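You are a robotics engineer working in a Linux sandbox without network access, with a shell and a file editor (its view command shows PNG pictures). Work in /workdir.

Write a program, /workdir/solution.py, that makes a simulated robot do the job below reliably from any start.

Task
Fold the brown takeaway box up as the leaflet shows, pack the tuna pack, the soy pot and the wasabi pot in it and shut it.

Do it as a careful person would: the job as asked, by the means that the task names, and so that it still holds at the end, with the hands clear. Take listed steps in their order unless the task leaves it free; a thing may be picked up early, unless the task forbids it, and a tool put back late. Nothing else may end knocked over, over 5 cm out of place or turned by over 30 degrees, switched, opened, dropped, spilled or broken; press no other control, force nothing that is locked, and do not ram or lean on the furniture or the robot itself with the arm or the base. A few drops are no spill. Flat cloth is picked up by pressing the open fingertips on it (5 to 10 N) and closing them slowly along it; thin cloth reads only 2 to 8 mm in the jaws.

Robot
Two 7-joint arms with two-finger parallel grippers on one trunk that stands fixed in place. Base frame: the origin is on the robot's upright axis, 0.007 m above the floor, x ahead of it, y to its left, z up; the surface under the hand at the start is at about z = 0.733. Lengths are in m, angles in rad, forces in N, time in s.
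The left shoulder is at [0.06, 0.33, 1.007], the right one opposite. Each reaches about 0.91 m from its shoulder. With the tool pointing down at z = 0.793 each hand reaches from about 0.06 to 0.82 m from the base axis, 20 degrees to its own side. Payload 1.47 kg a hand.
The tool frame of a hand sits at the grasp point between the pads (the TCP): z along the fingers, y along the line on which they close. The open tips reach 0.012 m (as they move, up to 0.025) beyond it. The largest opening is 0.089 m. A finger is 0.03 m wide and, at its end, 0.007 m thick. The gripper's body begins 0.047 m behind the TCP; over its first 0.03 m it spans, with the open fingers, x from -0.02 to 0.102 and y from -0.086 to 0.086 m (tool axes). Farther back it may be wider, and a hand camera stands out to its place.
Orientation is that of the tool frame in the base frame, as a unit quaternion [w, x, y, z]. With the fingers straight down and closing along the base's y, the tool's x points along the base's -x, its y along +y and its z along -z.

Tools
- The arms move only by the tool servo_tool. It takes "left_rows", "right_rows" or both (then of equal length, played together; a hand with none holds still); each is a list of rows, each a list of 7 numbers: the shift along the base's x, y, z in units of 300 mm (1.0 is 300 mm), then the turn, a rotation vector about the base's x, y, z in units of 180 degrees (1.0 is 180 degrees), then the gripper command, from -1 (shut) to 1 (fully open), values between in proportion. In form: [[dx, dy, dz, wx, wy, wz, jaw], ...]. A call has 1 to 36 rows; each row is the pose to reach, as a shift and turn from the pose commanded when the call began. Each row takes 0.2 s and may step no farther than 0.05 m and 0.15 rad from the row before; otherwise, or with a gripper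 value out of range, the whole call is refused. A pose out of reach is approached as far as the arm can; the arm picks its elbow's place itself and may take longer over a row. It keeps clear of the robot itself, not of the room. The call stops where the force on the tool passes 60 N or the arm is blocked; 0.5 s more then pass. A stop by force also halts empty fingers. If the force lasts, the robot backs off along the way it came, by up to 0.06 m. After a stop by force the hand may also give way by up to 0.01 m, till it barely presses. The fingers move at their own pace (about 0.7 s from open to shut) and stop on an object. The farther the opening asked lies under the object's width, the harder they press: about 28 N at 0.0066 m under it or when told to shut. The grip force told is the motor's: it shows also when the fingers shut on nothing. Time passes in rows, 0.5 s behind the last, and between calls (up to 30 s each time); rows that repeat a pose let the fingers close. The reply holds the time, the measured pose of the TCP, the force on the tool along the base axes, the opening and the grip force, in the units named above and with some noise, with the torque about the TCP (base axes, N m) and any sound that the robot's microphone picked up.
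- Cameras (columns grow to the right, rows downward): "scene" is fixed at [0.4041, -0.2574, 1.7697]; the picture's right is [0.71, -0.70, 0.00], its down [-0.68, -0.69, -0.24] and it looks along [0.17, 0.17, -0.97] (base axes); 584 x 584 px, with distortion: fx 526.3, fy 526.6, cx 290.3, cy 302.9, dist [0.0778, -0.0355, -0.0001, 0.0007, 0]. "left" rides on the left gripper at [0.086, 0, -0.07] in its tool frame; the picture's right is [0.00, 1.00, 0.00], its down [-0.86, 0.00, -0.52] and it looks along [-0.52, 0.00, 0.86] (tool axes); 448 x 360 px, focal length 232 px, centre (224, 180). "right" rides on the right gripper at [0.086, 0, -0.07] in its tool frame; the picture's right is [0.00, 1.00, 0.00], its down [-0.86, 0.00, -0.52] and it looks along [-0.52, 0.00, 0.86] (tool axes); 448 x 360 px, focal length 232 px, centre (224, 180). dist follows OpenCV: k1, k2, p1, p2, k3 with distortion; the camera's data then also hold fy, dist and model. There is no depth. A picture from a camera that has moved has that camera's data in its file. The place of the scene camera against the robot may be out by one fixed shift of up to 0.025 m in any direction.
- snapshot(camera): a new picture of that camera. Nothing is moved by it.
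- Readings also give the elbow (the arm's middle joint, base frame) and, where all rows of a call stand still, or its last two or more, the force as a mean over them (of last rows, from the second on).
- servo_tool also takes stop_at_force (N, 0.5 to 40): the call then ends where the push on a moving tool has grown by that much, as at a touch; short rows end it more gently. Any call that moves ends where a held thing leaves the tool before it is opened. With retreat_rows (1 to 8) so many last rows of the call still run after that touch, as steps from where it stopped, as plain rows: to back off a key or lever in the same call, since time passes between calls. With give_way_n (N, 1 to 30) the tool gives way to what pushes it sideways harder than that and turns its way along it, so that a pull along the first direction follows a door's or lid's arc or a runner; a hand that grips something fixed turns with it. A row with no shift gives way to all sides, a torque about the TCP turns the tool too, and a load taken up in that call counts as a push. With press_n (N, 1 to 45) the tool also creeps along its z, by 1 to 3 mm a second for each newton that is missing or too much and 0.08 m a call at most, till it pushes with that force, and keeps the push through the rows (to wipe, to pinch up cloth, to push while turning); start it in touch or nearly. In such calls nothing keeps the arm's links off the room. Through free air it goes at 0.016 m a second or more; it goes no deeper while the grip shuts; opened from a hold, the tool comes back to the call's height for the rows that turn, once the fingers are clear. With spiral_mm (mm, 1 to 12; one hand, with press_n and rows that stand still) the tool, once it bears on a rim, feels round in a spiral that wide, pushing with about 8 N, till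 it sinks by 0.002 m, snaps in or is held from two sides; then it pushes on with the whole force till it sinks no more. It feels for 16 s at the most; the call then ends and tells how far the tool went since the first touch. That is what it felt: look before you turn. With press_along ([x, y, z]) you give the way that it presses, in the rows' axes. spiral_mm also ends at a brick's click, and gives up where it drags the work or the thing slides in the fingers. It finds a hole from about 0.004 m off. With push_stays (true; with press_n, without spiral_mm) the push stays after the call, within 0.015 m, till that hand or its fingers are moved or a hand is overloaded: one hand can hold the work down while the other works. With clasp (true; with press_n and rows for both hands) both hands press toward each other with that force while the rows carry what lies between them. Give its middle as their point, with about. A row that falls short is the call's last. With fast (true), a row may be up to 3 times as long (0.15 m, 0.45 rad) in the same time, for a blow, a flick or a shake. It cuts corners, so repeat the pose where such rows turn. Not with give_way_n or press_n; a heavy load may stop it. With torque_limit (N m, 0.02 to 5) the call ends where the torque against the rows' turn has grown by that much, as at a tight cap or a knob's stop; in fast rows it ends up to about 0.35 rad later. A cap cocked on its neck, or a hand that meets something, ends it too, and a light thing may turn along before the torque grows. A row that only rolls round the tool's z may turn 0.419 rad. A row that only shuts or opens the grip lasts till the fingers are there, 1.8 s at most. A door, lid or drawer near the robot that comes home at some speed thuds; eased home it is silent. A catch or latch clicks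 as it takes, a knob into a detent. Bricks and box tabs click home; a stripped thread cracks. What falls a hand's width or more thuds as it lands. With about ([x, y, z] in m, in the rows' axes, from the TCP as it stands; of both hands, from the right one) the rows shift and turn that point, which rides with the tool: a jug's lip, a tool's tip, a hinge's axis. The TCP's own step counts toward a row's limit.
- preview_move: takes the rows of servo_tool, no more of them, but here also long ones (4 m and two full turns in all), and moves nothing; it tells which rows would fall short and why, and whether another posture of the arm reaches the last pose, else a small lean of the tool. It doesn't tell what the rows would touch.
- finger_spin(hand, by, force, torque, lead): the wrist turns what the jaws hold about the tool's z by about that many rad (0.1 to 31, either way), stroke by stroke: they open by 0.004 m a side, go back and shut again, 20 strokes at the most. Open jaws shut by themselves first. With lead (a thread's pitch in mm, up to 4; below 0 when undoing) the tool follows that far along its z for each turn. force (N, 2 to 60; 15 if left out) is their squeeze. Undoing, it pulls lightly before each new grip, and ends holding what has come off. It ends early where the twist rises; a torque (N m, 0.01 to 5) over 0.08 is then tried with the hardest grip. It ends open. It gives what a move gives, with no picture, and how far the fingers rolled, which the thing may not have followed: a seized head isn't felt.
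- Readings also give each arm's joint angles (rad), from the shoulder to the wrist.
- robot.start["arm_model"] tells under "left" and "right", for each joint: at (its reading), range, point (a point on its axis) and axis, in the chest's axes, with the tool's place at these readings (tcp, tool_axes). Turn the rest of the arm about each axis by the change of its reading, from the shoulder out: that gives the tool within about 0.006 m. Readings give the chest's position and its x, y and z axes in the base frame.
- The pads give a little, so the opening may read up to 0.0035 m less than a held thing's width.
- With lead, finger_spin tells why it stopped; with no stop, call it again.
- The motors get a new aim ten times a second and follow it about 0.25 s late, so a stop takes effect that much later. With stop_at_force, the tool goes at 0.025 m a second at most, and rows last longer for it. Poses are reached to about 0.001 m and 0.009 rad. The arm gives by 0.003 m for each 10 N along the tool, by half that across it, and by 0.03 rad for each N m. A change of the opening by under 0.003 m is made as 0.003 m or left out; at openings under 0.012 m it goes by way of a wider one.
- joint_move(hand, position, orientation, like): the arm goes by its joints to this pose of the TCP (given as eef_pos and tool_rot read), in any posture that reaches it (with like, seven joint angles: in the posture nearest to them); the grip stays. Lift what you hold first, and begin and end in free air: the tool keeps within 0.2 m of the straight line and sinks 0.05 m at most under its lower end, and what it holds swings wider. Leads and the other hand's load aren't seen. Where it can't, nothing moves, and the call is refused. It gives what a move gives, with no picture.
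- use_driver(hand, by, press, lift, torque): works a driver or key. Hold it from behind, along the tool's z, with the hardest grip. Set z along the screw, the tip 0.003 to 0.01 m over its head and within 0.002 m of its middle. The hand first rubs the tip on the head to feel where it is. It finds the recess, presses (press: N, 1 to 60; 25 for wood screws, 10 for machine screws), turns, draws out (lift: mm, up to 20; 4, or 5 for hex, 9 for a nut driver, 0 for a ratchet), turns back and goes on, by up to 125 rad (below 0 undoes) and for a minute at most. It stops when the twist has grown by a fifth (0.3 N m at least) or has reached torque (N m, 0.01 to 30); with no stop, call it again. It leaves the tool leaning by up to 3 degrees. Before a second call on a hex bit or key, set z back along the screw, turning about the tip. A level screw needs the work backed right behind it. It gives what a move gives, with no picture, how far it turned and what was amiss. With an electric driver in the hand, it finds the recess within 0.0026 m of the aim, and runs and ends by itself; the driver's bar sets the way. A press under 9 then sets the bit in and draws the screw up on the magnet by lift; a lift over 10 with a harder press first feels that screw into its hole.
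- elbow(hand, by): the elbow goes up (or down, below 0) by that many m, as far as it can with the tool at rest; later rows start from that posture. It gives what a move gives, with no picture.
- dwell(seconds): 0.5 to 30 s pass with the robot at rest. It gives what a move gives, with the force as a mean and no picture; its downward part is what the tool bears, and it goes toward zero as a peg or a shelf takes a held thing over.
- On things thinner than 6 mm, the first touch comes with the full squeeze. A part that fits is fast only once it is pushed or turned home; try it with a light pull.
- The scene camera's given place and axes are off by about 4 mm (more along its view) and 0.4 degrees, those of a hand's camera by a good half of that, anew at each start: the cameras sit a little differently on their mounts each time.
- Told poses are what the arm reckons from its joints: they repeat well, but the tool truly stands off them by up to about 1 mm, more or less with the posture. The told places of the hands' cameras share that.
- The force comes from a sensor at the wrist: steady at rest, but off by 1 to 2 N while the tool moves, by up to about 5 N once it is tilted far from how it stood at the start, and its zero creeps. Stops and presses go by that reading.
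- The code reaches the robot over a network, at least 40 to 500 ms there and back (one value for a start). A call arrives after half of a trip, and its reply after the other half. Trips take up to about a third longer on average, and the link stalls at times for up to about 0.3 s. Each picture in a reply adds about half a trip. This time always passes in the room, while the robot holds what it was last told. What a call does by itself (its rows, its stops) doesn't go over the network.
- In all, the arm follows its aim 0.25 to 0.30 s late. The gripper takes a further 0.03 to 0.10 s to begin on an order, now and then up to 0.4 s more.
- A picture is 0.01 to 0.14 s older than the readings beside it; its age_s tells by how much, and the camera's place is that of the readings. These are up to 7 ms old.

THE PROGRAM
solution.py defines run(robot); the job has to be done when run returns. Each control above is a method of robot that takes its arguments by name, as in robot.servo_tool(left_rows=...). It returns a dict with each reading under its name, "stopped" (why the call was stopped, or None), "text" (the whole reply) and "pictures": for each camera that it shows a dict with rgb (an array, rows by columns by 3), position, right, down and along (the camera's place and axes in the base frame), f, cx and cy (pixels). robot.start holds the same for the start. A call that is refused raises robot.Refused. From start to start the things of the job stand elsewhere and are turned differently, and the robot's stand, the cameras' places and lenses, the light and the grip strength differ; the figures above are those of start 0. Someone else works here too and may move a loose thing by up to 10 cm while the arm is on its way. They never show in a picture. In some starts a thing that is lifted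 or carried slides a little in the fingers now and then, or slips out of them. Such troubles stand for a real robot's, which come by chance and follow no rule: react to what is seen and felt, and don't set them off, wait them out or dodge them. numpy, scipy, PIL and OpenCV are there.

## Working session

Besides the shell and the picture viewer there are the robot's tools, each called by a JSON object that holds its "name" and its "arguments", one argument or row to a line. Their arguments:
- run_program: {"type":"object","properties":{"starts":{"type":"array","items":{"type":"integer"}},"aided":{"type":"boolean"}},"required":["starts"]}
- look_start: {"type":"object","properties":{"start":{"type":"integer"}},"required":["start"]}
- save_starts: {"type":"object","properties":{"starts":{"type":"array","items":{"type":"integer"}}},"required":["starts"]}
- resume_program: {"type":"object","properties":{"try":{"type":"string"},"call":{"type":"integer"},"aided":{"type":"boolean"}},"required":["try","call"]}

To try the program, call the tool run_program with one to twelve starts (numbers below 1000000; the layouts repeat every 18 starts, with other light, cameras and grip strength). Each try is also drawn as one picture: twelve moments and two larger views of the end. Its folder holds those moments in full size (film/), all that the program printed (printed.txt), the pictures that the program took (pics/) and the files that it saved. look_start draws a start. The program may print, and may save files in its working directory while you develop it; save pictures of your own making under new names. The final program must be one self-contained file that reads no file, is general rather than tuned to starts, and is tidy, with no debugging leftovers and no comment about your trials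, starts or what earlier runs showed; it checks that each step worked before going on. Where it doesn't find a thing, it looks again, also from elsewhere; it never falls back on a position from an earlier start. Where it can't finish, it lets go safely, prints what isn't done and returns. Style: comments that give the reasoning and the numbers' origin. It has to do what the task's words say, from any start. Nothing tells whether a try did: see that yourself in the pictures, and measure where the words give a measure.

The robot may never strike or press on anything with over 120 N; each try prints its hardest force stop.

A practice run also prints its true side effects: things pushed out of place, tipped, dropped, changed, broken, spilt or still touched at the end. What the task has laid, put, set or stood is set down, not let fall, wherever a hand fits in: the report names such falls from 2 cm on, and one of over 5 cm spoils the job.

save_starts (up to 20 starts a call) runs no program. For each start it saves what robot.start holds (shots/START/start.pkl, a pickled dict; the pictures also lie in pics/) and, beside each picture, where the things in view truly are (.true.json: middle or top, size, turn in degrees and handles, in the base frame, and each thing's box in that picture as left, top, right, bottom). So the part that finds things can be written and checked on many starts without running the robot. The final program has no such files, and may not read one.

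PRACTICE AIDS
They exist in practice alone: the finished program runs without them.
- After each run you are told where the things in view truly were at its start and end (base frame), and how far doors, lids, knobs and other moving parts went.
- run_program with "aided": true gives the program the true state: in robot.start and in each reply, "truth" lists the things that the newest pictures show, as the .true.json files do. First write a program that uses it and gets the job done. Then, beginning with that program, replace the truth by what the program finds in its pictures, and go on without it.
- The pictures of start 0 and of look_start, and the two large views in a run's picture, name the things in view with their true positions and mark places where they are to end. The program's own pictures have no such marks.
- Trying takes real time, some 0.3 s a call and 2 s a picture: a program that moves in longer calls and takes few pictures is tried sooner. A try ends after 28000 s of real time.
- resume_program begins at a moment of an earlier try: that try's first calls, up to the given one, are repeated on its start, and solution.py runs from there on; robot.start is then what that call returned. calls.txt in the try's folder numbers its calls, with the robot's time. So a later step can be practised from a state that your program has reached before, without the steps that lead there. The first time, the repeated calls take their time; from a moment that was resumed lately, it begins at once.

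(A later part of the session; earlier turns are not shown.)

{"name": "run_program", "arguments": {
  "starts": [4,10,17,15,16,21,25,35],
  "aided": true
}}

```text
start 4: the program ran to its end; ended at 779 s after 384 calls; force stops 0; side effects: none; picture: runs/064_start4/film.png
truly, at the start (base frame, m): brown takeaway box middle [0.471, -0.328, 0.741], turned 141.0 degrees; tuna pack middle [0.615, 0.114, 0.754], turned 121.0 degrees; brown takeaway box inside top [0.47, -0.329, 0.742], turned 141.0 degrees; soy pot middle [0.555, 0.078, 0.753], turned 121.0 degrees; wasabi pot middle [0.493, 0.041, 0.753], turned 121.0 degrees; grinder nut middle [0.551, 0.285, 0.902], turned -99.0 degrees; brown takeaway box right side middle [0.384, -0.258, 0.741], turned to -0.0 degrees (shut 90.0, open 0.0); grinder head middle [0.551, 0.285, 0.872], turned -99.0 degrees; brown takeaway box right back ear middle [0.311, -0.349, 0.741], turned to 0.1 degrees (shut 90.0, open 0.0); brown takeaway box right front ear middle [0.458, -0.166, 0.741], turned to 0.0 degrees (shut 90.0, open 0.0); order tray middle [0.555, 0.078, 0.743], turned 121.0 degrees; brown takeaway box back wall middle [0.398, -0.419, 0.741], turned to 0.1 degrees (shut 90.0, open 0.0); brown takeaway box front wall middle [0.545, -0.236, 0.741], turned to 0.1 degrees (shut 90.0, open 0.0); grinder barrel middle [0.551, 0.285, 0.809], turned -99.0 degrees; brown takeaway box wall top middle [0.563, -0.214, 0.741], turned to 0.0 degrees (shut 90.0, open 0.0); brown takeaway box inner wall middle [0.581, -0.192, 0.741], turned to 0.0 degrees (shut 90.0, open 0.0)
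truly, at the end (base frame, m): brown takeaway box middle [0.465, -0.185, 0.741], turned 179.0 degrees; brown takeaway box wall top middle [0.466, -0.097, 0.791], turned to 94.9 degrees (shut 90.0, open 0.0); order tray middle [0.555, 0.078, 0.743], turned 121.0 degrees; brown takeaway box front wall middle [0.466, -0.094, 0.766], turned to 89.5 degrees (shut 90.0, open 0.0); brown takeaway box inner wall middle [0.466, -0.101, 0.766], turned to 84.3 degrees (shut 90.0, open 0.0); brown takeaway box back wall middle [0.464, -0.277, 0.766], turned to 90.5 degrees (shut 90.0, open 0.0); brown takeaway box left back ear middle [0.522, -0.273, 0.766], turned to 92.1 degrees (shut 90.0, open 0.0); brown takeaway box lid middle [0.465, -0.19, 0.789], turned to 91.5 degrees (shut 90.0, open 0.0); brown takeaway box left lid wing middle [0.545, -0.188, 0.769], turned to 96.9 degrees (shut 90.0, open 0.0); brown takeaway box right lid wing middle [0.383, -0.187, 0.769], turned to 88.0 degrees (shut 90.0, open 0.0); brown takeaway box left side middle [0.552, -0.186, 0.766], turned to 89.9 degrees (shut 90.0, open 0.0); brown takeaway box right side middle [0.379, -0.185, 0.766], turned to 89.8 degrees (shut 90.0, open 0.0); grinder barrel middle [0.551, 0.285, 0.809], turned -99.0 degrees; grinder foot middle [0.551, 0.285, 0.821], turned -99.0 degrees; worn burr middle [0.491, 0.421, 0.753], turned -99.0 degrees; spares dish middle [0.491, 0.421, 0.745], turned -99.0 degrees
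truly, parts that move: brown takeaway box right side turns from 90 (shut) to 0 (open) degrees: -0 at the start, -0 to 153 on the way, 89.8 at the end; brown takeaway box right back ear turns from 90 (shut) to 0 (open) degrees: 0.1 at the start, -52 to 158.2 on the way, 92.2 at the end; brown takeaway box right front ear turns from 90 (shut) to 0 (open) degrees: 0 at the start, -52.1 to 140.3 on the way, 89.6 at the end; brown takeaway box back wall turns from 90 (shut) to 0 (open) degrees: 0.1 at the start, 0 to 90.6 on the way, 90.5 at the end; brown takeaway box front wall turns from 90 (shut) to 0 (open) degrees: 0.1 at the start, -0.4 to 91 on the way, 89.5 at the end; brown takeaway box wall top turns from 90 (shut) to 0 (open) degrees: 0 at the start, 0 to 96.8 on the way, 94.9 at the end; brown takeaway box inner wall turns from 90 (shut) to 0 (open) degrees: 0 at the start, 0 to 103.1 on the way, 84.3 at the end; brown takeaway box left side turns from 90 (shut) to 0 (open) degrees: -0 at the start, -0 to 158.4 on the way, 89.9 at the end
The box is folded, packed and shut.

start 10: the program ran to its end; ended at 755 s after 377 calls; force stops 0; side effects: none; picture: runs/064_start10/film.png
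truly, at the start (base frame, m): brown takeaway box middle [0.492, -0.196, 0.746], turned -180.0 degrees; tuna pack middle [0.492, 0.07, 0.759], turned 14.0 degrees; brown takeaway box inside top [0.492, -0.198, 0.747], turned -180.0 degrees; soy pot middle [0.476, 0.136, 0.759], turned 14.0 degrees; wasabi pot middle [0.459, 0.204, 0.759], turned 14.0 degrees; grinder nut middle [0.461, 0.352, 0.902], turned -87.0 degrees; grinder head middle [0.461, 0.352, 0.873], turned -87.0 degrees; order tray middle [0.476, 0.136, 0.748], turned 14.0 degrees; grinder barrel middle [0.461, 0.352, 0.812], turned -87.0 degrees; grinder foot middle [0.461, 0.352, 0.824], turned -87.0 degrees; brown takeaway box inner wall middle [0.492, -0.022, 0.746], turned to 0.0 degrees (shut 90.0, open 0.0); brown takeaway box right side middle [0.38, -0.196, 0.746], turned to 0.0 degrees (shut 90.0, open 0.0); brown takeaway box wall top middle [0.492, -0.05, 0.746], turned to 0.0 degrees (shut 90.0, open 0.0); brown takeaway box right back ear middle [0.381, -0.313, 0.746], turned to 0.1 degrees (shut 90.0, open 0.0); brown takeaway box right front ear middle [0.38, -0.079, 0.746], turned to -0.0 degrees (shut 90.0, open 0.0); brown takeaway box back wall middle [0.493, -0.314, 0.746], turned to 0.0 degrees (shut 90.0, open 0.0)
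truly, at the end (base frame, m): brown takeaway box middle [0.466, -0.139, 0.746], turned 180.0 degrees; order tray middle [0.476, 0.136, 0.748], turned 14.0 degrees; brown takeaway box wall top middle [0.466, -0.051, 0.797], turned to 94.1 degrees (shut 90.0, open 0.0); brown takeaway box front wall middle [0.466, -0.048, 0.771], turned to 89.5 degrees (shut 90.0, open 0.0); brown takeaway box inner wall middle [0.466, -0.055, 0.771], turned to 85.1 degrees (shut 90.0, open 0.0); brown takeaway box lid flap middle [0.466, -0.061, 0.773], turned to 97.8 degrees (shut 90.0, open 0.0); brown takeaway box back wall middle [0.465, -0.231, 0.771], turned to 90.5 degrees (shut 90.0, open 0.0); brown takeaway box left back ear middle [0.523, -0.227, 0.771], turned to 92.5 degrees (shut 90.0, open 0.0); brown takeaway box lid middle [0.466, -0.144, 0.795], turned to 90.6 degrees (shut 90.0, open 0.0); brown takeaway box left lid wing middle [0.546, -0.141, 0.775], turned to 95.5 degrees (shut 90.0, open 0.0); brown takeaway box right lid wing middle [0.383, -0.14, 0.775], turned to 87.9 degrees (shut 90.0, open 0.0); brown takeaway box left side middle [0.552, -0.14, 0.771], turned to 89.7 degrees (shut 90.0, open 0.0); brown takeaway box right side middle [0.379, -0.139, 0.771], turned to 89.7 degrees (shut 90.0, open 0.0); grinder head middle [0.461, 0.352, 0.873], turned -87.0 degrees; grinder nut middle [0.461, 0.352, 0.902], turned -87.0 degrees; grinder barrel middle [0.461, 0.352, 0.812], turned -87.0 degrees
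truly, parts that move: brown takeaway box inner wall turns from 90 (shut) to 0 (open) degrees: 0 at the start, 0 to 108.6 on the way, 85.1 at the end; brown takeaway box right side turns from 90 (shut) to 0 (open) degrees: 0 at the start, 0 to 150.2 on the way, 89.7 at the end; brown takeaway box wall top turns from 90 (shut) to 0 (open) degrees: 0 at the start, 0 to 98.1 on the way, 94.1 at the end; brown takeaway box right back ear turns from 90 (shut) to 0 (open) degrees: 0.1 at the start, -42.7 to 156.5 on the way, 91 at the end; brown takeaway box right front ear turns from 90 (shut) to 0 (open) degrees: -0 at the start, -42.7 to 139.5 on the way, 89.6 at the end; brown takeaway box back wall turns from 90 (shut) to 0 (open) degrees: 0 at the start, 0 to 90.5 on the way, 90.5 at the end; brown takeaway box front wall turns from 90 (shut) to 0 (open) degrees: 0.1 at the start, -0.3 to 91.4 on the way, 89.5 at the end; brown takeaway box left back ear turns from 90 (shut) to 0 (open) degrees: 0.1 at the start, -37.3 to 159.6 on the way, 92.5 at the end
The box is folded, packed and shut.

start 17: the program ran to its end; ended at 846 s after 377 calls; force stops 0; side effects: none; picture: runs/064_start17/film.png
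truly, at the start (base frame, m): brown takeaway box middle [0.658, -0.194, 0.742], turned 135.0 degrees; tuna pack middle [0.718, 0.102, 0.754], turned 58.0 degrees; brown takeaway box inside top [0.656, -0.195, 0.743], turned 135.0 degrees; soy pot middle [0.657, 0.14, 0.754], turned 58.0 degrees; wasabi pot middle [0.594, 0.18, 0.754], turned 58.0 degrees; brown takeaway box right lid wing middle [0.421, -0.286, 0.742], turned to 0.0 degrees (shut 90.0, open 0.0); brown takeaway box right back ear middle [0.496, -0.197, 0.742], turned to 0.1 degrees (shut 90.0, open 0.0); brown takeaway box lid middle [0.495, -0.356, 0.742], turned to -0.0 degrees (shut 90.0, open 0.0); brown takeaway box back wall middle [0.574, -0.276, 0.742], turned to 0.0 degrees (shut 90.0, open 0.0); brown takeaway box right side middle [0.578, -0.114, 0.742], turned to 0.0 degrees (shut 90.0, open 0.0); brown takeaway box lid flap middle [0.419, -0.431, 0.742], turned to 0.0 degrees (shut 90.0, open 0.0); worn burr middle [0.713, 0.506, 0.753], turned -103.0 degrees; spares dish middle [0.713, 0.506, 0.746], turned -103.0 degrees; brown takeaway box left lid wing middle [0.565, -0.43, 0.742], turned to 0.0 degrees (shut 90.0, open 0.0); brown takeaway box left back ear middle [0.654, -0.355, 0.742], turned to 0.1 degrees (shut 90.0, open 0.0); grinder nut middle [0.761, 0.366, 0.897], turned -103.0 degrees
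truly, at the end (base frame, m): brown takeaway box middle [0.509, -0.143, 0.742], turned -180.0 degrees; brown takeaway box wall top middle [0.509, -0.054, 0.793], turned to 94.9 degrees (shut 90.0, open 0.0); brown takeaway box front wall middle [0.509, -0.051, 0.768], turned to 89.5 degrees (shut 90.0, open 0.0); brown takeaway box inner wall middle [0.509, -0.058, 0.767], turned to 84.3 degrees (shut 90.0, open 0.0); brown takeaway box lid flap middle [0.509, -0.064, 0.768], turned to 97.1 degrees (shut 90.0, open 0.0); brown takeaway box back wall middle [0.51, -0.234, 0.768], turned to 90.5 degrees (shut 90.0, open 0.0); order tray middle [0.657, 0.14, 0.744], turned 58.0 degrees; brown takeaway box left back ear middle [0.568, -0.23, 0.767], turned to 92.3 degrees (shut 90.0, open 0.0); brown takeaway box lid middle [0.509, -0.147, 0.791], turned to 90.7 degrees (shut 90.0, open 0.0); brown takeaway box left lid wing middle [0.589, -0.144, 0.771], turned to 95.0 degrees (shut 90.0, open 0.0); brown takeaway box right lid wing middle [0.427, -0.145, 0.771], turned to 87.9 degrees (shut 90.0, open 0.0); brown takeaway box right side middle [0.423, -0.143, 0.768], turned to 89.8 degrees (shut 90.0, open 0.0); brown takeaway box left side middle [0.596, -0.143, 0.768], turned to 89.8 degrees (shut 90.0, open 0.0); grinder head middle [0.761, 0.366, 0.868], turned -103.0 degrees; grinder nut middle [0.761, 0.366, 0.897], turned -103.0 degrees; grinder barrel middle [0.761, 0.366, 0.808], turned -103.0 degrees
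truly, parts that move: brown takeaway box right lid wing turns from 90 (shut) to 0 (open) degrees: 0 at the start, -0.5 to 103.3 on the way, 87.9 at the end; brown takeaway box right back ear turns from 90 (shut) to 0 (open) degrees: 0.1 at the start, -51.2 to 156.6 on the way, 91.2 at the end; brown takeaway box lid turns from 90 (shut) to 0 (open) degrees: -0 at the start, -3.3 to 90.7 on the way, 90.7 at the end; brown takeaway box back wall turns from 90 (shut) to 0 (open) degrees: 0 at the start, 0 to 90.5 on the way, 90.5 at the end; brown takeaway box right side turns from 90 (shut) to 0 (open) degrees: 0 at the start, 0 to 152.7 on the way, 89.8 at the end; brown takeaway box lid flap turns from 90 (shut) to 0 (open) degrees: 0 at the start, -5.5 to 164.9 on the way, 97.1 at the end; brown takeaway box left lid wing turns from 90 (shut) to 0 (open) degrees: 0 at the start, 0 to 162.5 on the way, 95 at the end; brown takeaway box left back ear turns from 90 (shut) to 0 (open) degrees: 0.1 at the start, -36 to 158.8 on the way, 92.3 at the end
The box is folded, packed and shut.

start 15: the program ran to its end; ended at 792 s after 376 calls; force stops 0; side effects: none; picture: runs/064_start15/film.png
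truly, at the start (base frame, m): brown takeaway box middle [0.555, -0.228, 0.737], turned 156.0 degrees; tuna pack middle [0.581, 0.199, 0.749], turned -133.0 degrees; brown takeaway box inside top [0.555, -0.23, 0.738], turned 156.0 degrees; soy pot middle [0.631, 0.151, 0.75], turned -133.0 degrees; wasabi pot middle [0.684, 0.102, 0.75], turned -133.0 degrees; brown takeaway box back wall middle [0.507, -0.335, 0.737], turned to 0.0 degrees (shut 90.0, open 0.0); brown takeaway box left back ear middle [0.609, -0.381, 0.737], turned to 0.1 degrees (shut 90.0, open 0.0); brown takeaway box left side middle [0.657, -0.275, 0.737], turned to 0.0 degrees (shut 90.0, open 0.0); brown takeaway box right back ear middle [0.405, -0.288, 0.737], turned to 0.1 degrees (shut 90.0, open 0.0); brown takeaway box lid middle [0.461, -0.437, 0.737], turned to -0.0 degrees (shut 90.0, open 0.0); brown takeaway box right side middle [0.453, -0.182, 0.737], turned to 0.0 degrees (shut 90.0, open 0.0); grinder nut middle [0.627, 0.344, 0.899], turned -98.0 degrees; brown takeaway box left lid wing middle [0.552, -0.482, 0.737], turned to 0.0 degrees (shut 90.0, open 0.0); grinder head middle [0.627, 0.344, 0.869], turned -98.0 degrees; brown takeaway box front wall middle [0.604, -0.121, 0.737], turned to 0.1 degrees (shut 90.0, open 0.0); brown takeaway box right lid wing middle [0.366, -0.398, 0.737], turned to 0.0 degrees (shut 90.0, open 0.0)
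truly, at the end (base frame, m): brown takeaway box middle [0.466, -0.139, 0.737], turned 179.0 degrees; brown takeaway box inside top [0.466, -0.141, 0.738], turned 179.0 degrees; brown takeaway box wall top middle [0.468, -0.051, 0.788], turned to 94.4 degrees (shut 90.0, open 0.0); brown takeaway box front wall middle [0.468, -0.048, 0.763], turned to 89.5 degrees (shut 90.0, open 0.0); brown takeaway box inner wall middle [0.468, -0.055, 0.762], turned to 84.7 degrees (shut 90.0, open 0.0); brown takeaway box lid flap middle [0.468, -0.061, 0.762], turned to 98.1 degrees (shut 90.0, open 0.0); brown takeaway box back wall middle [0.465, -0.231, 0.763], turned to 90.5 degrees (shut 90.0, open 0.0); brown takeaway box left back ear middle [0.523, -0.227, 0.762], turned to 92.9 degrees (shut 90.0, open 0.0); brown takeaway box lid middle [0.466, -0.144, 0.785], turned to 91.3 degrees (shut 90.0, open 0.0); order tray middle [0.631, 0.151, 0.74], turned -133.0 degrees; brown takeaway box right lid wing middle [0.384, -0.14, 0.765], turned to 87.9 degrees (shut 90.0, open 0.0); brown takeaway box left lid wing middle [0.546, -0.142, 0.765], turned to 96.9 degrees (shut 90.0, open 0.0); brown takeaway box right side middle [0.38, -0.138, 0.763], turned to 89.7 degrees (shut 90.0, open 0.0); brown takeaway box left side middle [0.553, -0.141, 0.763], turned to 90.1 degrees (shut 90.0, open 0.0); grinder head middle [0.627, 0.344, 0.869], turned -98.0 degrees; grinder nut middle [0.627, 0.344, 0.899], turned -98.0 degrees
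truly, parts that move: brown takeaway box back wall turns from 90 (shut) to 0 (open) degrees: 0 at the start, 0 to 90.6 on the way, 90.5 at the end; brown takeaway box left back ear turns from 90 (shut) to 0 (open) degrees: 0.1 at the start, -67.2 to 159.6 on the way, 92.9 at the end; brown takeaway box left side turns from 90 (shut) to 0 (open) degrees: 0 at the start, 0 to 157.9 on the way, 90.1 at the end; brown takeaway box right back ear turns from 90 (shut) to 0 (open) degrees: 0.1 at the start, -42.5 to 159.7 on the way, 92.9 at the end; brown takeaway box lid turns from 90 (shut) to 0 (open) degrees: -0 at the start, -2.8 to 91.3 on the way, 91.3 at the end; brown takeaway box right side turns from 90 (shut) to 0 (open) degrees: 0 at the start, 0 to 150.3 on the way, 89.7 at the end; brown takeaway box left lid wing turns from 90 (shut) to 0 (open) degrees: 0 at the start, 0 to 166 on the way, 96.9 at the end; brown takeaway box front wall turns from 90 (shut) to 0 (open) degrees: 0.1 at the start, -1.4 to 91.1 on the way, 89.5 at the end
The box is folded, packed and shut.

start 16: the program ran to its end; ended at 825 s after 377 calls; force stops 0; side effects: none; picture: runs/064_start16/film.png
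truly, at the start (base frame, m): brown takeaway box middle [0.499, -0.109, 0.738], turned -154.0 degrees; tuna pack middle [0.509, 0.295, 0.75], turned 162.0 degrees; brown takeaway box inside top [0.5, -0.11, 0.739], turned -154.0 degrees; soy pot middle [0.487, 0.231, 0.75], turned 162.0 degrees; wasabi pot middle [0.465, 0.164, 0.75], turned 162.0 degrees; grinder nut middle [0.445, 0.419, 0.879], turned -82.0 degrees; grinder head middle [0.445, 0.419, 0.853], turned -82.0 degrees; grinder barrel middle [0.445, 0.419, 0.797], turned -82.0 degrees; order tray middle [0.487, 0.231, 0.74], turned 162.0 degrees; brown takeaway box right side middle [0.398, -0.157, 0.738], turned to 0.0 degrees (shut 90.0, open 0.0); grinder foot middle [0.445, 0.419, 0.808], turned -82.0 degrees; brown takeaway box right back ear middle [0.449, -0.262, 0.738], turned to 0.1 degrees (shut 90.0, open 0.0); brown takeaway box back wall middle [0.55, -0.214, 0.738], turned to 0.0 degrees (shut 90.0, open 0.0); brown takeaway box right front ear middle [0.347, -0.051, 0.738], turned to -0.0 degrees (shut 90.0, open 0.0); brown takeaway box front wall middle [0.449, -0.003, 0.738], turned to 0.1 degrees (shut 90.0, open 0.0); brown takeaway box wall top middle [0.436, 0.023, 0.738], turned to 0.0 degrees (shut 90.0, open 0.0)
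truly, at the end (base frame, m): brown takeaway box middle [0.462, -0.144, 0.738], turned 180.0 degrees; brown takeaway box wall top middle [0.462, -0.056, 0.788], turned to 94.9 degrees (shut 90.0, open 0.0); brown takeaway box front wall middle [0.462, -0.052, 0.763], turned to 89.5 degrees (shut 90.0, open 0.0); brown takeaway box inner wall middle [0.462, -0.059, 0.763], turned to 84.3 degrees (shut 90.0, open 0.0); brown takeaway box lid flap middle [0.462, -0.066, 0.764], turned to 98.0 degrees (shut 90.0, open 0.0); brown takeaway box back wall middle [0.461, -0.235, 0.763], turned to 90.5 degrees (shut 90.0, open 0.0); order tray middle [0.487, 0.231, 0.74], turned 162.0 degrees; brown takeaway box left back ear middle [0.519, -0.231, 0.763], turned to 93.1 degrees (shut 90.0, open 0.0); brown takeaway box lid middle [0.462, -0.149, 0.786], turned to 90.9 degrees (shut 90.0, open 0.0); brown takeaway box left lid wing middle [0.542, -0.146, 0.767], turned to 95.9 degrees (shut 90.0, open 0.0); brown takeaway box right lid wing middle [0.379, -0.145, 0.766], turned to 88.0 degrees (shut 90.0, open 0.0); brown takeaway box left side middle [0.548, -0.145, 0.763], turned to 89.9 degrees (shut 90.0, open 0.0); brown takeaway box right side middle [0.375, -0.143, 0.763], turned to 90.0 degrees (shut 90.0, open 0.0); grinder head middle [0.445, 0.419, 0.853], turned -82.0 degrees; grinder nut middle [0.445, 0.419, 0.879], turned -82.0 degrees; grinder barrel middle [0.445, 0.419, 0.797], turned -82.0 degrees
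truly, parts that move: brown takeaway box right side turns from 90 (shut) to 0 (open) degrees: 0 at the start, 0 to 155.3 on the way, 90 at the end; brown takeaway box right back ear turns from 90 (shut) to 0 (open) degrees: 0.1 at the start, -60 to 157.3 on the way, 91.7 at the end; brown takeaway box back wall turns from 90 (shut) to 0 (open) degrees: 0 at the start, -0.6 to 90.6 on the way, 90.5 at the end; brown takeaway box right front ear turns from 90 (shut) to 0 (open) degrees: -0 at the start, -60 to 140.2 on the way, 89.6 at the end; brown takeaway box front wall turns from 90 (shut) to 0 (open) degrees: 0.1 at the start, -0 to 91.1 on the way, 89.5 at the end; brown takeaway box wall top turns from 90 (shut) to 0 (open) degrees: 0 at the start, 0 to 97.5 on the way, 94.9 at the end; brown takeaway box left side turns from 90 (shut) to 0 (open) degrees: 0 at the start, 0 to 151.5 on the way, 89.9 at the end; brown takeaway box inner wall turns from 90 (shut) to 0 (open) degrees: 0 at the start, 0 to 109.5 on the way, 84.3 at the end
The box is folded, packed and shut.

start 21: the program ran to its end; ended at 810 s after 385 calls; force stops 0; side effects: none; picture: runs/064_start21/film.png
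truly, at the start (base frame, m): brown takeaway box middle [0.624, -0.213, 0.733], turned 170.0 degrees; tuna pack middle [0.55, 0.186, 0.745], turned 154.0 degrees; brown takeaway box inside top [0.624, -0.215, 0.734], turned 170.0 degrees; soy pot middle [0.516, 0.118, 0.747], turned 154.0 degrees; wasabi pot middle [0.482, 0.047, 0.747], turned 154.0 degrees; grinder nut middle [0.486, 0.323, 0.886], turned -83.0 degrees; grinder head middle [0.486, 0.323, 0.857], turned -83.0 degrees; grinder barrel middle [0.486, 0.323, 0.798], turned -83.0 degrees; order tray middle [0.516, 0.118, 0.735], turned 154.0 degrees; brown takeaway box right side middle [0.514, -0.194, 0.733], turned to -0.0 degrees (shut 90.0, open 0.0); brown takeaway box right back ear middle [0.494, -0.309, 0.733], turned to 0.1 degrees (shut 90.0, open 0.0); grinder foot middle [0.486, 0.323, 0.809], turned -83.0 degrees; brown takeaway box right front ear middle [0.534, -0.078, 0.733], turned to 0.0 degrees (shut 90.0, open 0.0); brown takeaway box back wall middle [0.605, -0.329, 0.733], turned to 0.1 degrees (shut 90.0, open 0.0); brown takeaway box right lid wing middle [0.485, -0.425, 0.733], turned to 0.0 degrees (shut 90.0, open 0.0); brown takeaway box lid middle [0.586, -0.439, 0.733], turned to -0.1 degrees (shut 90.0, open 0.0)
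truly, at the end (base frame, m): brown takeaway box middle [0.465, -0.165, 0.733], turned 180.0 degrees; brown takeaway box wall top middle [0.465, -0.076, 0.784], turned to 94.2 degrees (shut 90.0, open 0.0); order tray middle [0.516, 0.118, 0.735], turned 154.0 degrees; brown takeaway box front wall middle [0.465, -0.073, 0.759], turned to 89.5 degrees (shut 90.0, open 0.0); brown takeaway box inner wall middle [0.465, -0.08, 0.758], turned to 85.0 degrees (shut 90.0, open 0.0); brown takeaway box back wall middle [0.464, -0.256, 0.759], turned to 90.5 degrees (shut 90.0, open 0.0); brown takeaway box left back ear middle [0.522, -0.252, 0.758], turned to 92.1 degrees (shut 90.0, open 0.0); brown takeaway box lid middle [0.465, -0.169, 0.781], turned to 91.2 degrees (shut 90.0, open 0.0); brown takeaway box left lid wing middle [0.544, -0.167, 0.761], turned to 96.9 degrees (shut 90.0, open 0.0); brown takeaway box right lid wing middle [0.382, -0.166, 0.761], turned to 87.9 degrees (shut 90.0, open 0.0); brown takeaway box right side middle [0.378, -0.164, 0.759], turned to 89.7 degrees (shut 90.0, open 0.0); brown takeaway box left side middle [0.551, -0.165, 0.759], turned to 90.1 degrees (shut 90.0, open 0.0); grinder barrel middle [0.486, 0.323, 0.798], turned -83.0 degrees; grinder foot middle [0.486, 0.323, 0.809], turned -83.0 degrees; worn burr middle [0.392, 0.438, 0.744], turned -83.0 degrees; spares dish middle [0.392, 0.438, 0.737], turned -83.0 degrees
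truly, parts that move: brown takeaway box right side turns from 90 (shut) to 0 (open) degrees: -0 at the start, -0 to 150.2 on the way, 89.7 at the end; brown takeaway box right back ear turns from 90 (shut) to 0 (open) degrees: 0.1 at the start, -41.8 to 156.3 on the way, 91 at the end; brown takeaway box right front ear turns from 90 (shut) to 0 (open) degrees: 0 at the start, -41.9 to 141.3 on the way, 89.6 at the end; brown takeaway box back wall turns from 90 (shut) to 0 (open) degrees: 0.1 at the start, 0 to 90.6 on the way, 90.5 at the end; brown takeaway box right lid wing turns from 90 (shut) to 0 (open) degrees: 0 at the start, -0.2 to 103.2 on the way, 87.9 at the end; brown takeaway box lid turns from 90 (shut) to 0 (open) degrees: -0.1 at the start, -3.1 to 91.2 on the way, 91.2 at the end; brown takeaway box left back ear turns from 90 (shut) to 0 (open) degrees: 0.1 at the start, -62.4 to 158.3 on the way, 92.1 at the end; brown takeaway box front wall turns from 90 (shut) to 0 (open) degrees: 0.1 at the start, -1.3 to 91 on the way, 89.5 at the end
The box is folded, packed and shut.

start 25: the program ran to its end; ended at 755 s after 379 calls; force stops 0; side effects: none; picture: runs/064_start25/film.png
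truly, at the start (base frame, m): brown takeaway box middle [0.594, -0.25, 0.737], turned 162.0 degrees; tuna pack middle [0.487, 0.045, 0.749], turned 14.0 degrees; brown takeaway box inside top [0.594, -0.252, 0.739], turned 162.0 degrees; soy pot middle [0.47, 0.118, 0.75], turned 14.0 degrees; wasabi pot middle [0.451, 0.195, 0.75], turned 14.0 degrees; grinder nut middle [0.522, 0.342, 0.887], turned -88.0 degrees; grinder head middle [0.522, 0.342, 0.859], turned -88.0 degrees; grinder barrel middle [0.522, 0.342, 0.801], turned -88.0 degrees; grinder foot middle [0.522, 0.342, 0.812], turned -88.0 degrees; order tray middle [0.47, 0.118, 0.74], turned 14.0 degrees; brown takeaway box right side middle [0.487, -0.216, 0.737], turned to -0.0 degrees (shut 90.0, open 0.0); brown takeaway box right back ear middle [0.452, -0.328, 0.738], turned to 0.1 degrees (shut 90.0, open 0.0); grinder leaflet middle [0.885, 0.371, 0.869], turned -88.0 degrees; brown takeaway box right front ear middle [0.523, -0.104, 0.738], turned to 0.0 degrees (shut 90.0, open 0.0); scrap dish middle [0.587, 0.47, 0.742], turned -88.0 degrees; brown takeaway box back wall middle [0.559, -0.362, 0.738], turned to 0.1 degrees (shut 90.0, open 0.0)
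truly, at the end (base frame, m): brown takeaway box middle [0.467, -0.151, 0.737], turned 180.0 degrees; brown takeaway box inside top [0.467, -0.153, 0.739], turned 180.0 degrees; order tray middle [0.47, 0.118, 0.74], turned 14.0 degrees; brown takeaway box wall top middle [0.467, -0.063, 0.788], turned to 94.9 degrees (shut 90.0, open 0.0); brown takeaway box front wall middle [0.467, -0.059, 0.763], turned to 89.5 degrees (shut 90.0, open 0.0); brown takeaway box inner wall middle [0.467, -0.066, 0.763], turned to 84.3 degrees (shut 90.0, open 0.0); brown takeaway box back wall middle [0.467, -0.242, 0.763], turned to 90.5 degrees (shut 90.0, open 0.0); brown takeaway box left back ear middle [0.525, -0.238, 0.763], turned to 92.9 degrees (shut 90.0, open 0.0); brown takeaway box lid middle [0.467, -0.156, 0.786], turned to 91.0 degrees (shut 90.0, open 0.0); brown takeaway box left lid wing middle [0.547, -0.153, 0.766], turned to 96.8 degrees (shut 90.0, open 0.0); brown takeaway box right lid wing middle [0.385, -0.153, 0.766], turned to 87.9 degrees (shut 90.0, open 0.0); brown takeaway box left side middle [0.554, -0.151, 0.763], turned to 90.0 degrees (shut 90.0, open 0.0); brown takeaway box right side middle [0.381, -0.151, 0.763], turned to 89.8 degrees (shut 90.0, open 0.0); worn burr middle [0.437, 0.464, 0.749], turned -88.0 degrees; spares dish middle [0.437, 0.464, 0.742], turned -88.0 degrees; scrap dish middle [0.587, 0.47, 0.742], turned -88.0 degrees
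truly, parts that move: brown takeaway box right side turns from 90 (shut) to 0 (open) degrees: -0 at the start, -0 to 152.6 on the way, 89.8 at the end; brown takeaway box right back ear turns from 90 (shut) to 0 (open) degrees: 0.1 at the start, -51 to 155.5 on the way, 90.9 at the end; brown takeaway box right front ear turns from 90 (shut) to 0 (open) degrees: 0 at the start, -51 to 138.4 on the way, 89.6 at the end; brown takeaway box back wall turns from 90 (shut) to 0 (open) degrees: 0.1 at the start, -0.1 to 90.5 on the way, 90.5 at the end; brown takeaway box right lid wing turns from 90 (shut) to 0 (open) degrees: 0 at the start, -0.1 to 104.2 on the way, 87.9 at the end; brown takeaway box front wall turns from 90 (shut) to 0 (open) degrees: 0.1 at the start, -0.3 to 91.3 on the way, 89.5 at the end; brown takeaway box lid turns from 90 (shut) to 0 (open) degrees: -0.1 at the start, -2.4 to 91 on the way, 91 at the end; brown takeaway box left back ear turns from 90 (shut) to 0 (open) degrees: 0.1 at the start, -56.2 to 160 on the way, 92.9 at the end
The box is folded, packed and shut.

start 35: the program ran to its end; ended at 823 s after 380 calls; force stops 0; side effects: none; picture: runs/064_start35/film.png
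truly, at the start (base frame, m): brown takeaway box middle [0.658, -0.194, 0.742], turned 135.0 degrees; tuna pack middle [0.718, 0.102, 0.754], turned 58.0 degrees; brown takeaway box inside top [0.656, -0.195, 0.743], turned 135.0 degrees; soy pot middle [0.657, 0.14, 0.754], turned 58.0 degrees; wasabi pot middle [0.594, 0.18, 0.754], turned 58.0 degrees; brown takeaway box right back ear middle [0.496, -0.197, 0.742], turned to 0.1 degrees (shut 90.0, open 0.0); brown takeaway box right lid wing middle [0.421, -0.286, 0.742], turned to 0.0 degrees (shut 90.0, open 0.0); brown takeaway box lid middle [0.495, -0.356, 0.742], turned to -0.0 degrees (shut 90.0, open 0.0); brown takeaway box back wall middle [0.574, -0.276, 0.742], turned to 0.0 degrees (shut 90.0, open 0.0); order tray middle [0.657, 0.14, 0.744], turned 58.0 degrees; brown takeaway box right side middle [0.578, -0.114, 0.742], turned to 0.0 degrees (shut 90.0, open 0.0); brown takeaway box lid flap middle [0.419, -0.431, 0.742], turned to 0.0 degrees (shut 90.0, open 0.0); brown takeaway box right front ear middle [0.662, -0.031, 0.742], turned to -0.0 degrees (shut 90.0, open 0.0); grinder nut middle [0.761, 0.366, 0.897], turned -103.0 degrees; brown takeaway box left lid wing middle [0.565, -0.43, 0.742], turned to 0.0 degrees (shut 90.0, open 0.0); grinder head middle [0.761, 0.366, 0.868], turned -103.0 degrees
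truly, at the end (base frame, m): brown takeaway box middle [0.5, -0.14, 0.742], turned 179.0 degrees; brown takeaway box inside top [0.5, -0.142, 0.743], turned 179.0 degrees; brown takeaway box wall top middle [0.501, -0.052, 0.793], turned to 94.9 degrees (shut 90.0, open 0.0); brown takeaway box front wall middle [0.501, -0.048, 0.768], turned to 89.5 degrees (shut 90.0, open 0.0); brown takeaway box inner wall middle [0.501, -0.055, 0.767], turned to 84.3 degrees (shut 90.0, open 0.0); brown takeaway box lid flap middle [0.501, -0.061, 0.769], turned to 97.1 degrees (shut 90.0, open 0.0); brown takeaway box back wall middle [0.499, -0.231, 0.768], turned to 90.5 degrees (shut 90.0, open 0.0); order tray middle [0.657, 0.14, 0.744], turned 58.0 degrees; brown takeaway box left back ear middle [0.557, -0.227, 0.767], turned to 94.2 degrees (shut 90.0, open 0.0); brown takeaway box lid middle [0.5, -0.145, 0.791], turned to 90.6 degrees (shut 90.0, open 0.0); brown takeaway box left lid wing middle [0.58, -0.143, 0.771], turned to 95.9 degrees (shut 90.0, open 0.0); brown takeaway box right lid wing middle [0.417, -0.14, 0.771], turned to 87.9 degrees (shut 90.0, open 0.0); brown takeaway box left side middle [0.586, -0.141, 0.768], turned to 89.8 degrees (shut 90.0, open 0.0); brown takeaway box right side middle [0.413, -0.139, 0.768], turned to 89.8 degrees (shut 90.0, open 0.0); grinder head middle [0.761, 0.366, 0.868], turned -103.0 degrees; grinder nut middle [0.761, 0.366, 0.897], turned -103.0 degrees
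truly, parts that move: brown takeaway box right back ear turns from 90 (shut) to 0 (open) degrees: 0.1 at the start, -47.9 to 157 on the way, 91.9 at the end; brown takeaway box right lid wing turns from 90 (shut) to 0 (open) degrees: 0 at the start, 0 to 103.8 on the way, 87.9 at the end; brown takeaway box lid turns from 90 (shut) to 0 (open) degrees: -0 at the start, -3.3 to 90.6 on the way, 90.6 at the end; brown takeaway box back wall turns from 90 (shut) to 0 (open) degrees: 0 at the start, 0 to 90.6 on the way, 90.5 at the end; brown takeaway box right side turns from 90 (shut) to 0 (open) degrees: 0 at the start, 0 to 151.6 on the way, 89.8 at the end; brown takeaway box lid flap turns from 90 (shut) to 0 (open) degrees: 0 at the start, -5.8 to 166.4 on the way, 97.1 at the end; brown takeaway box right front ear turns from 90 (shut) to 0 (open) degrees: -0 at the start, -48 to 139.7 on the way, 89.6 at the end; brown takeaway box left lid wing turns from 90 (shut) to 0 (open) degrees: 0 at the start, -0.1 to 164.5 on the way, 95.9 at the end
The box is folded, packed and shut.
```

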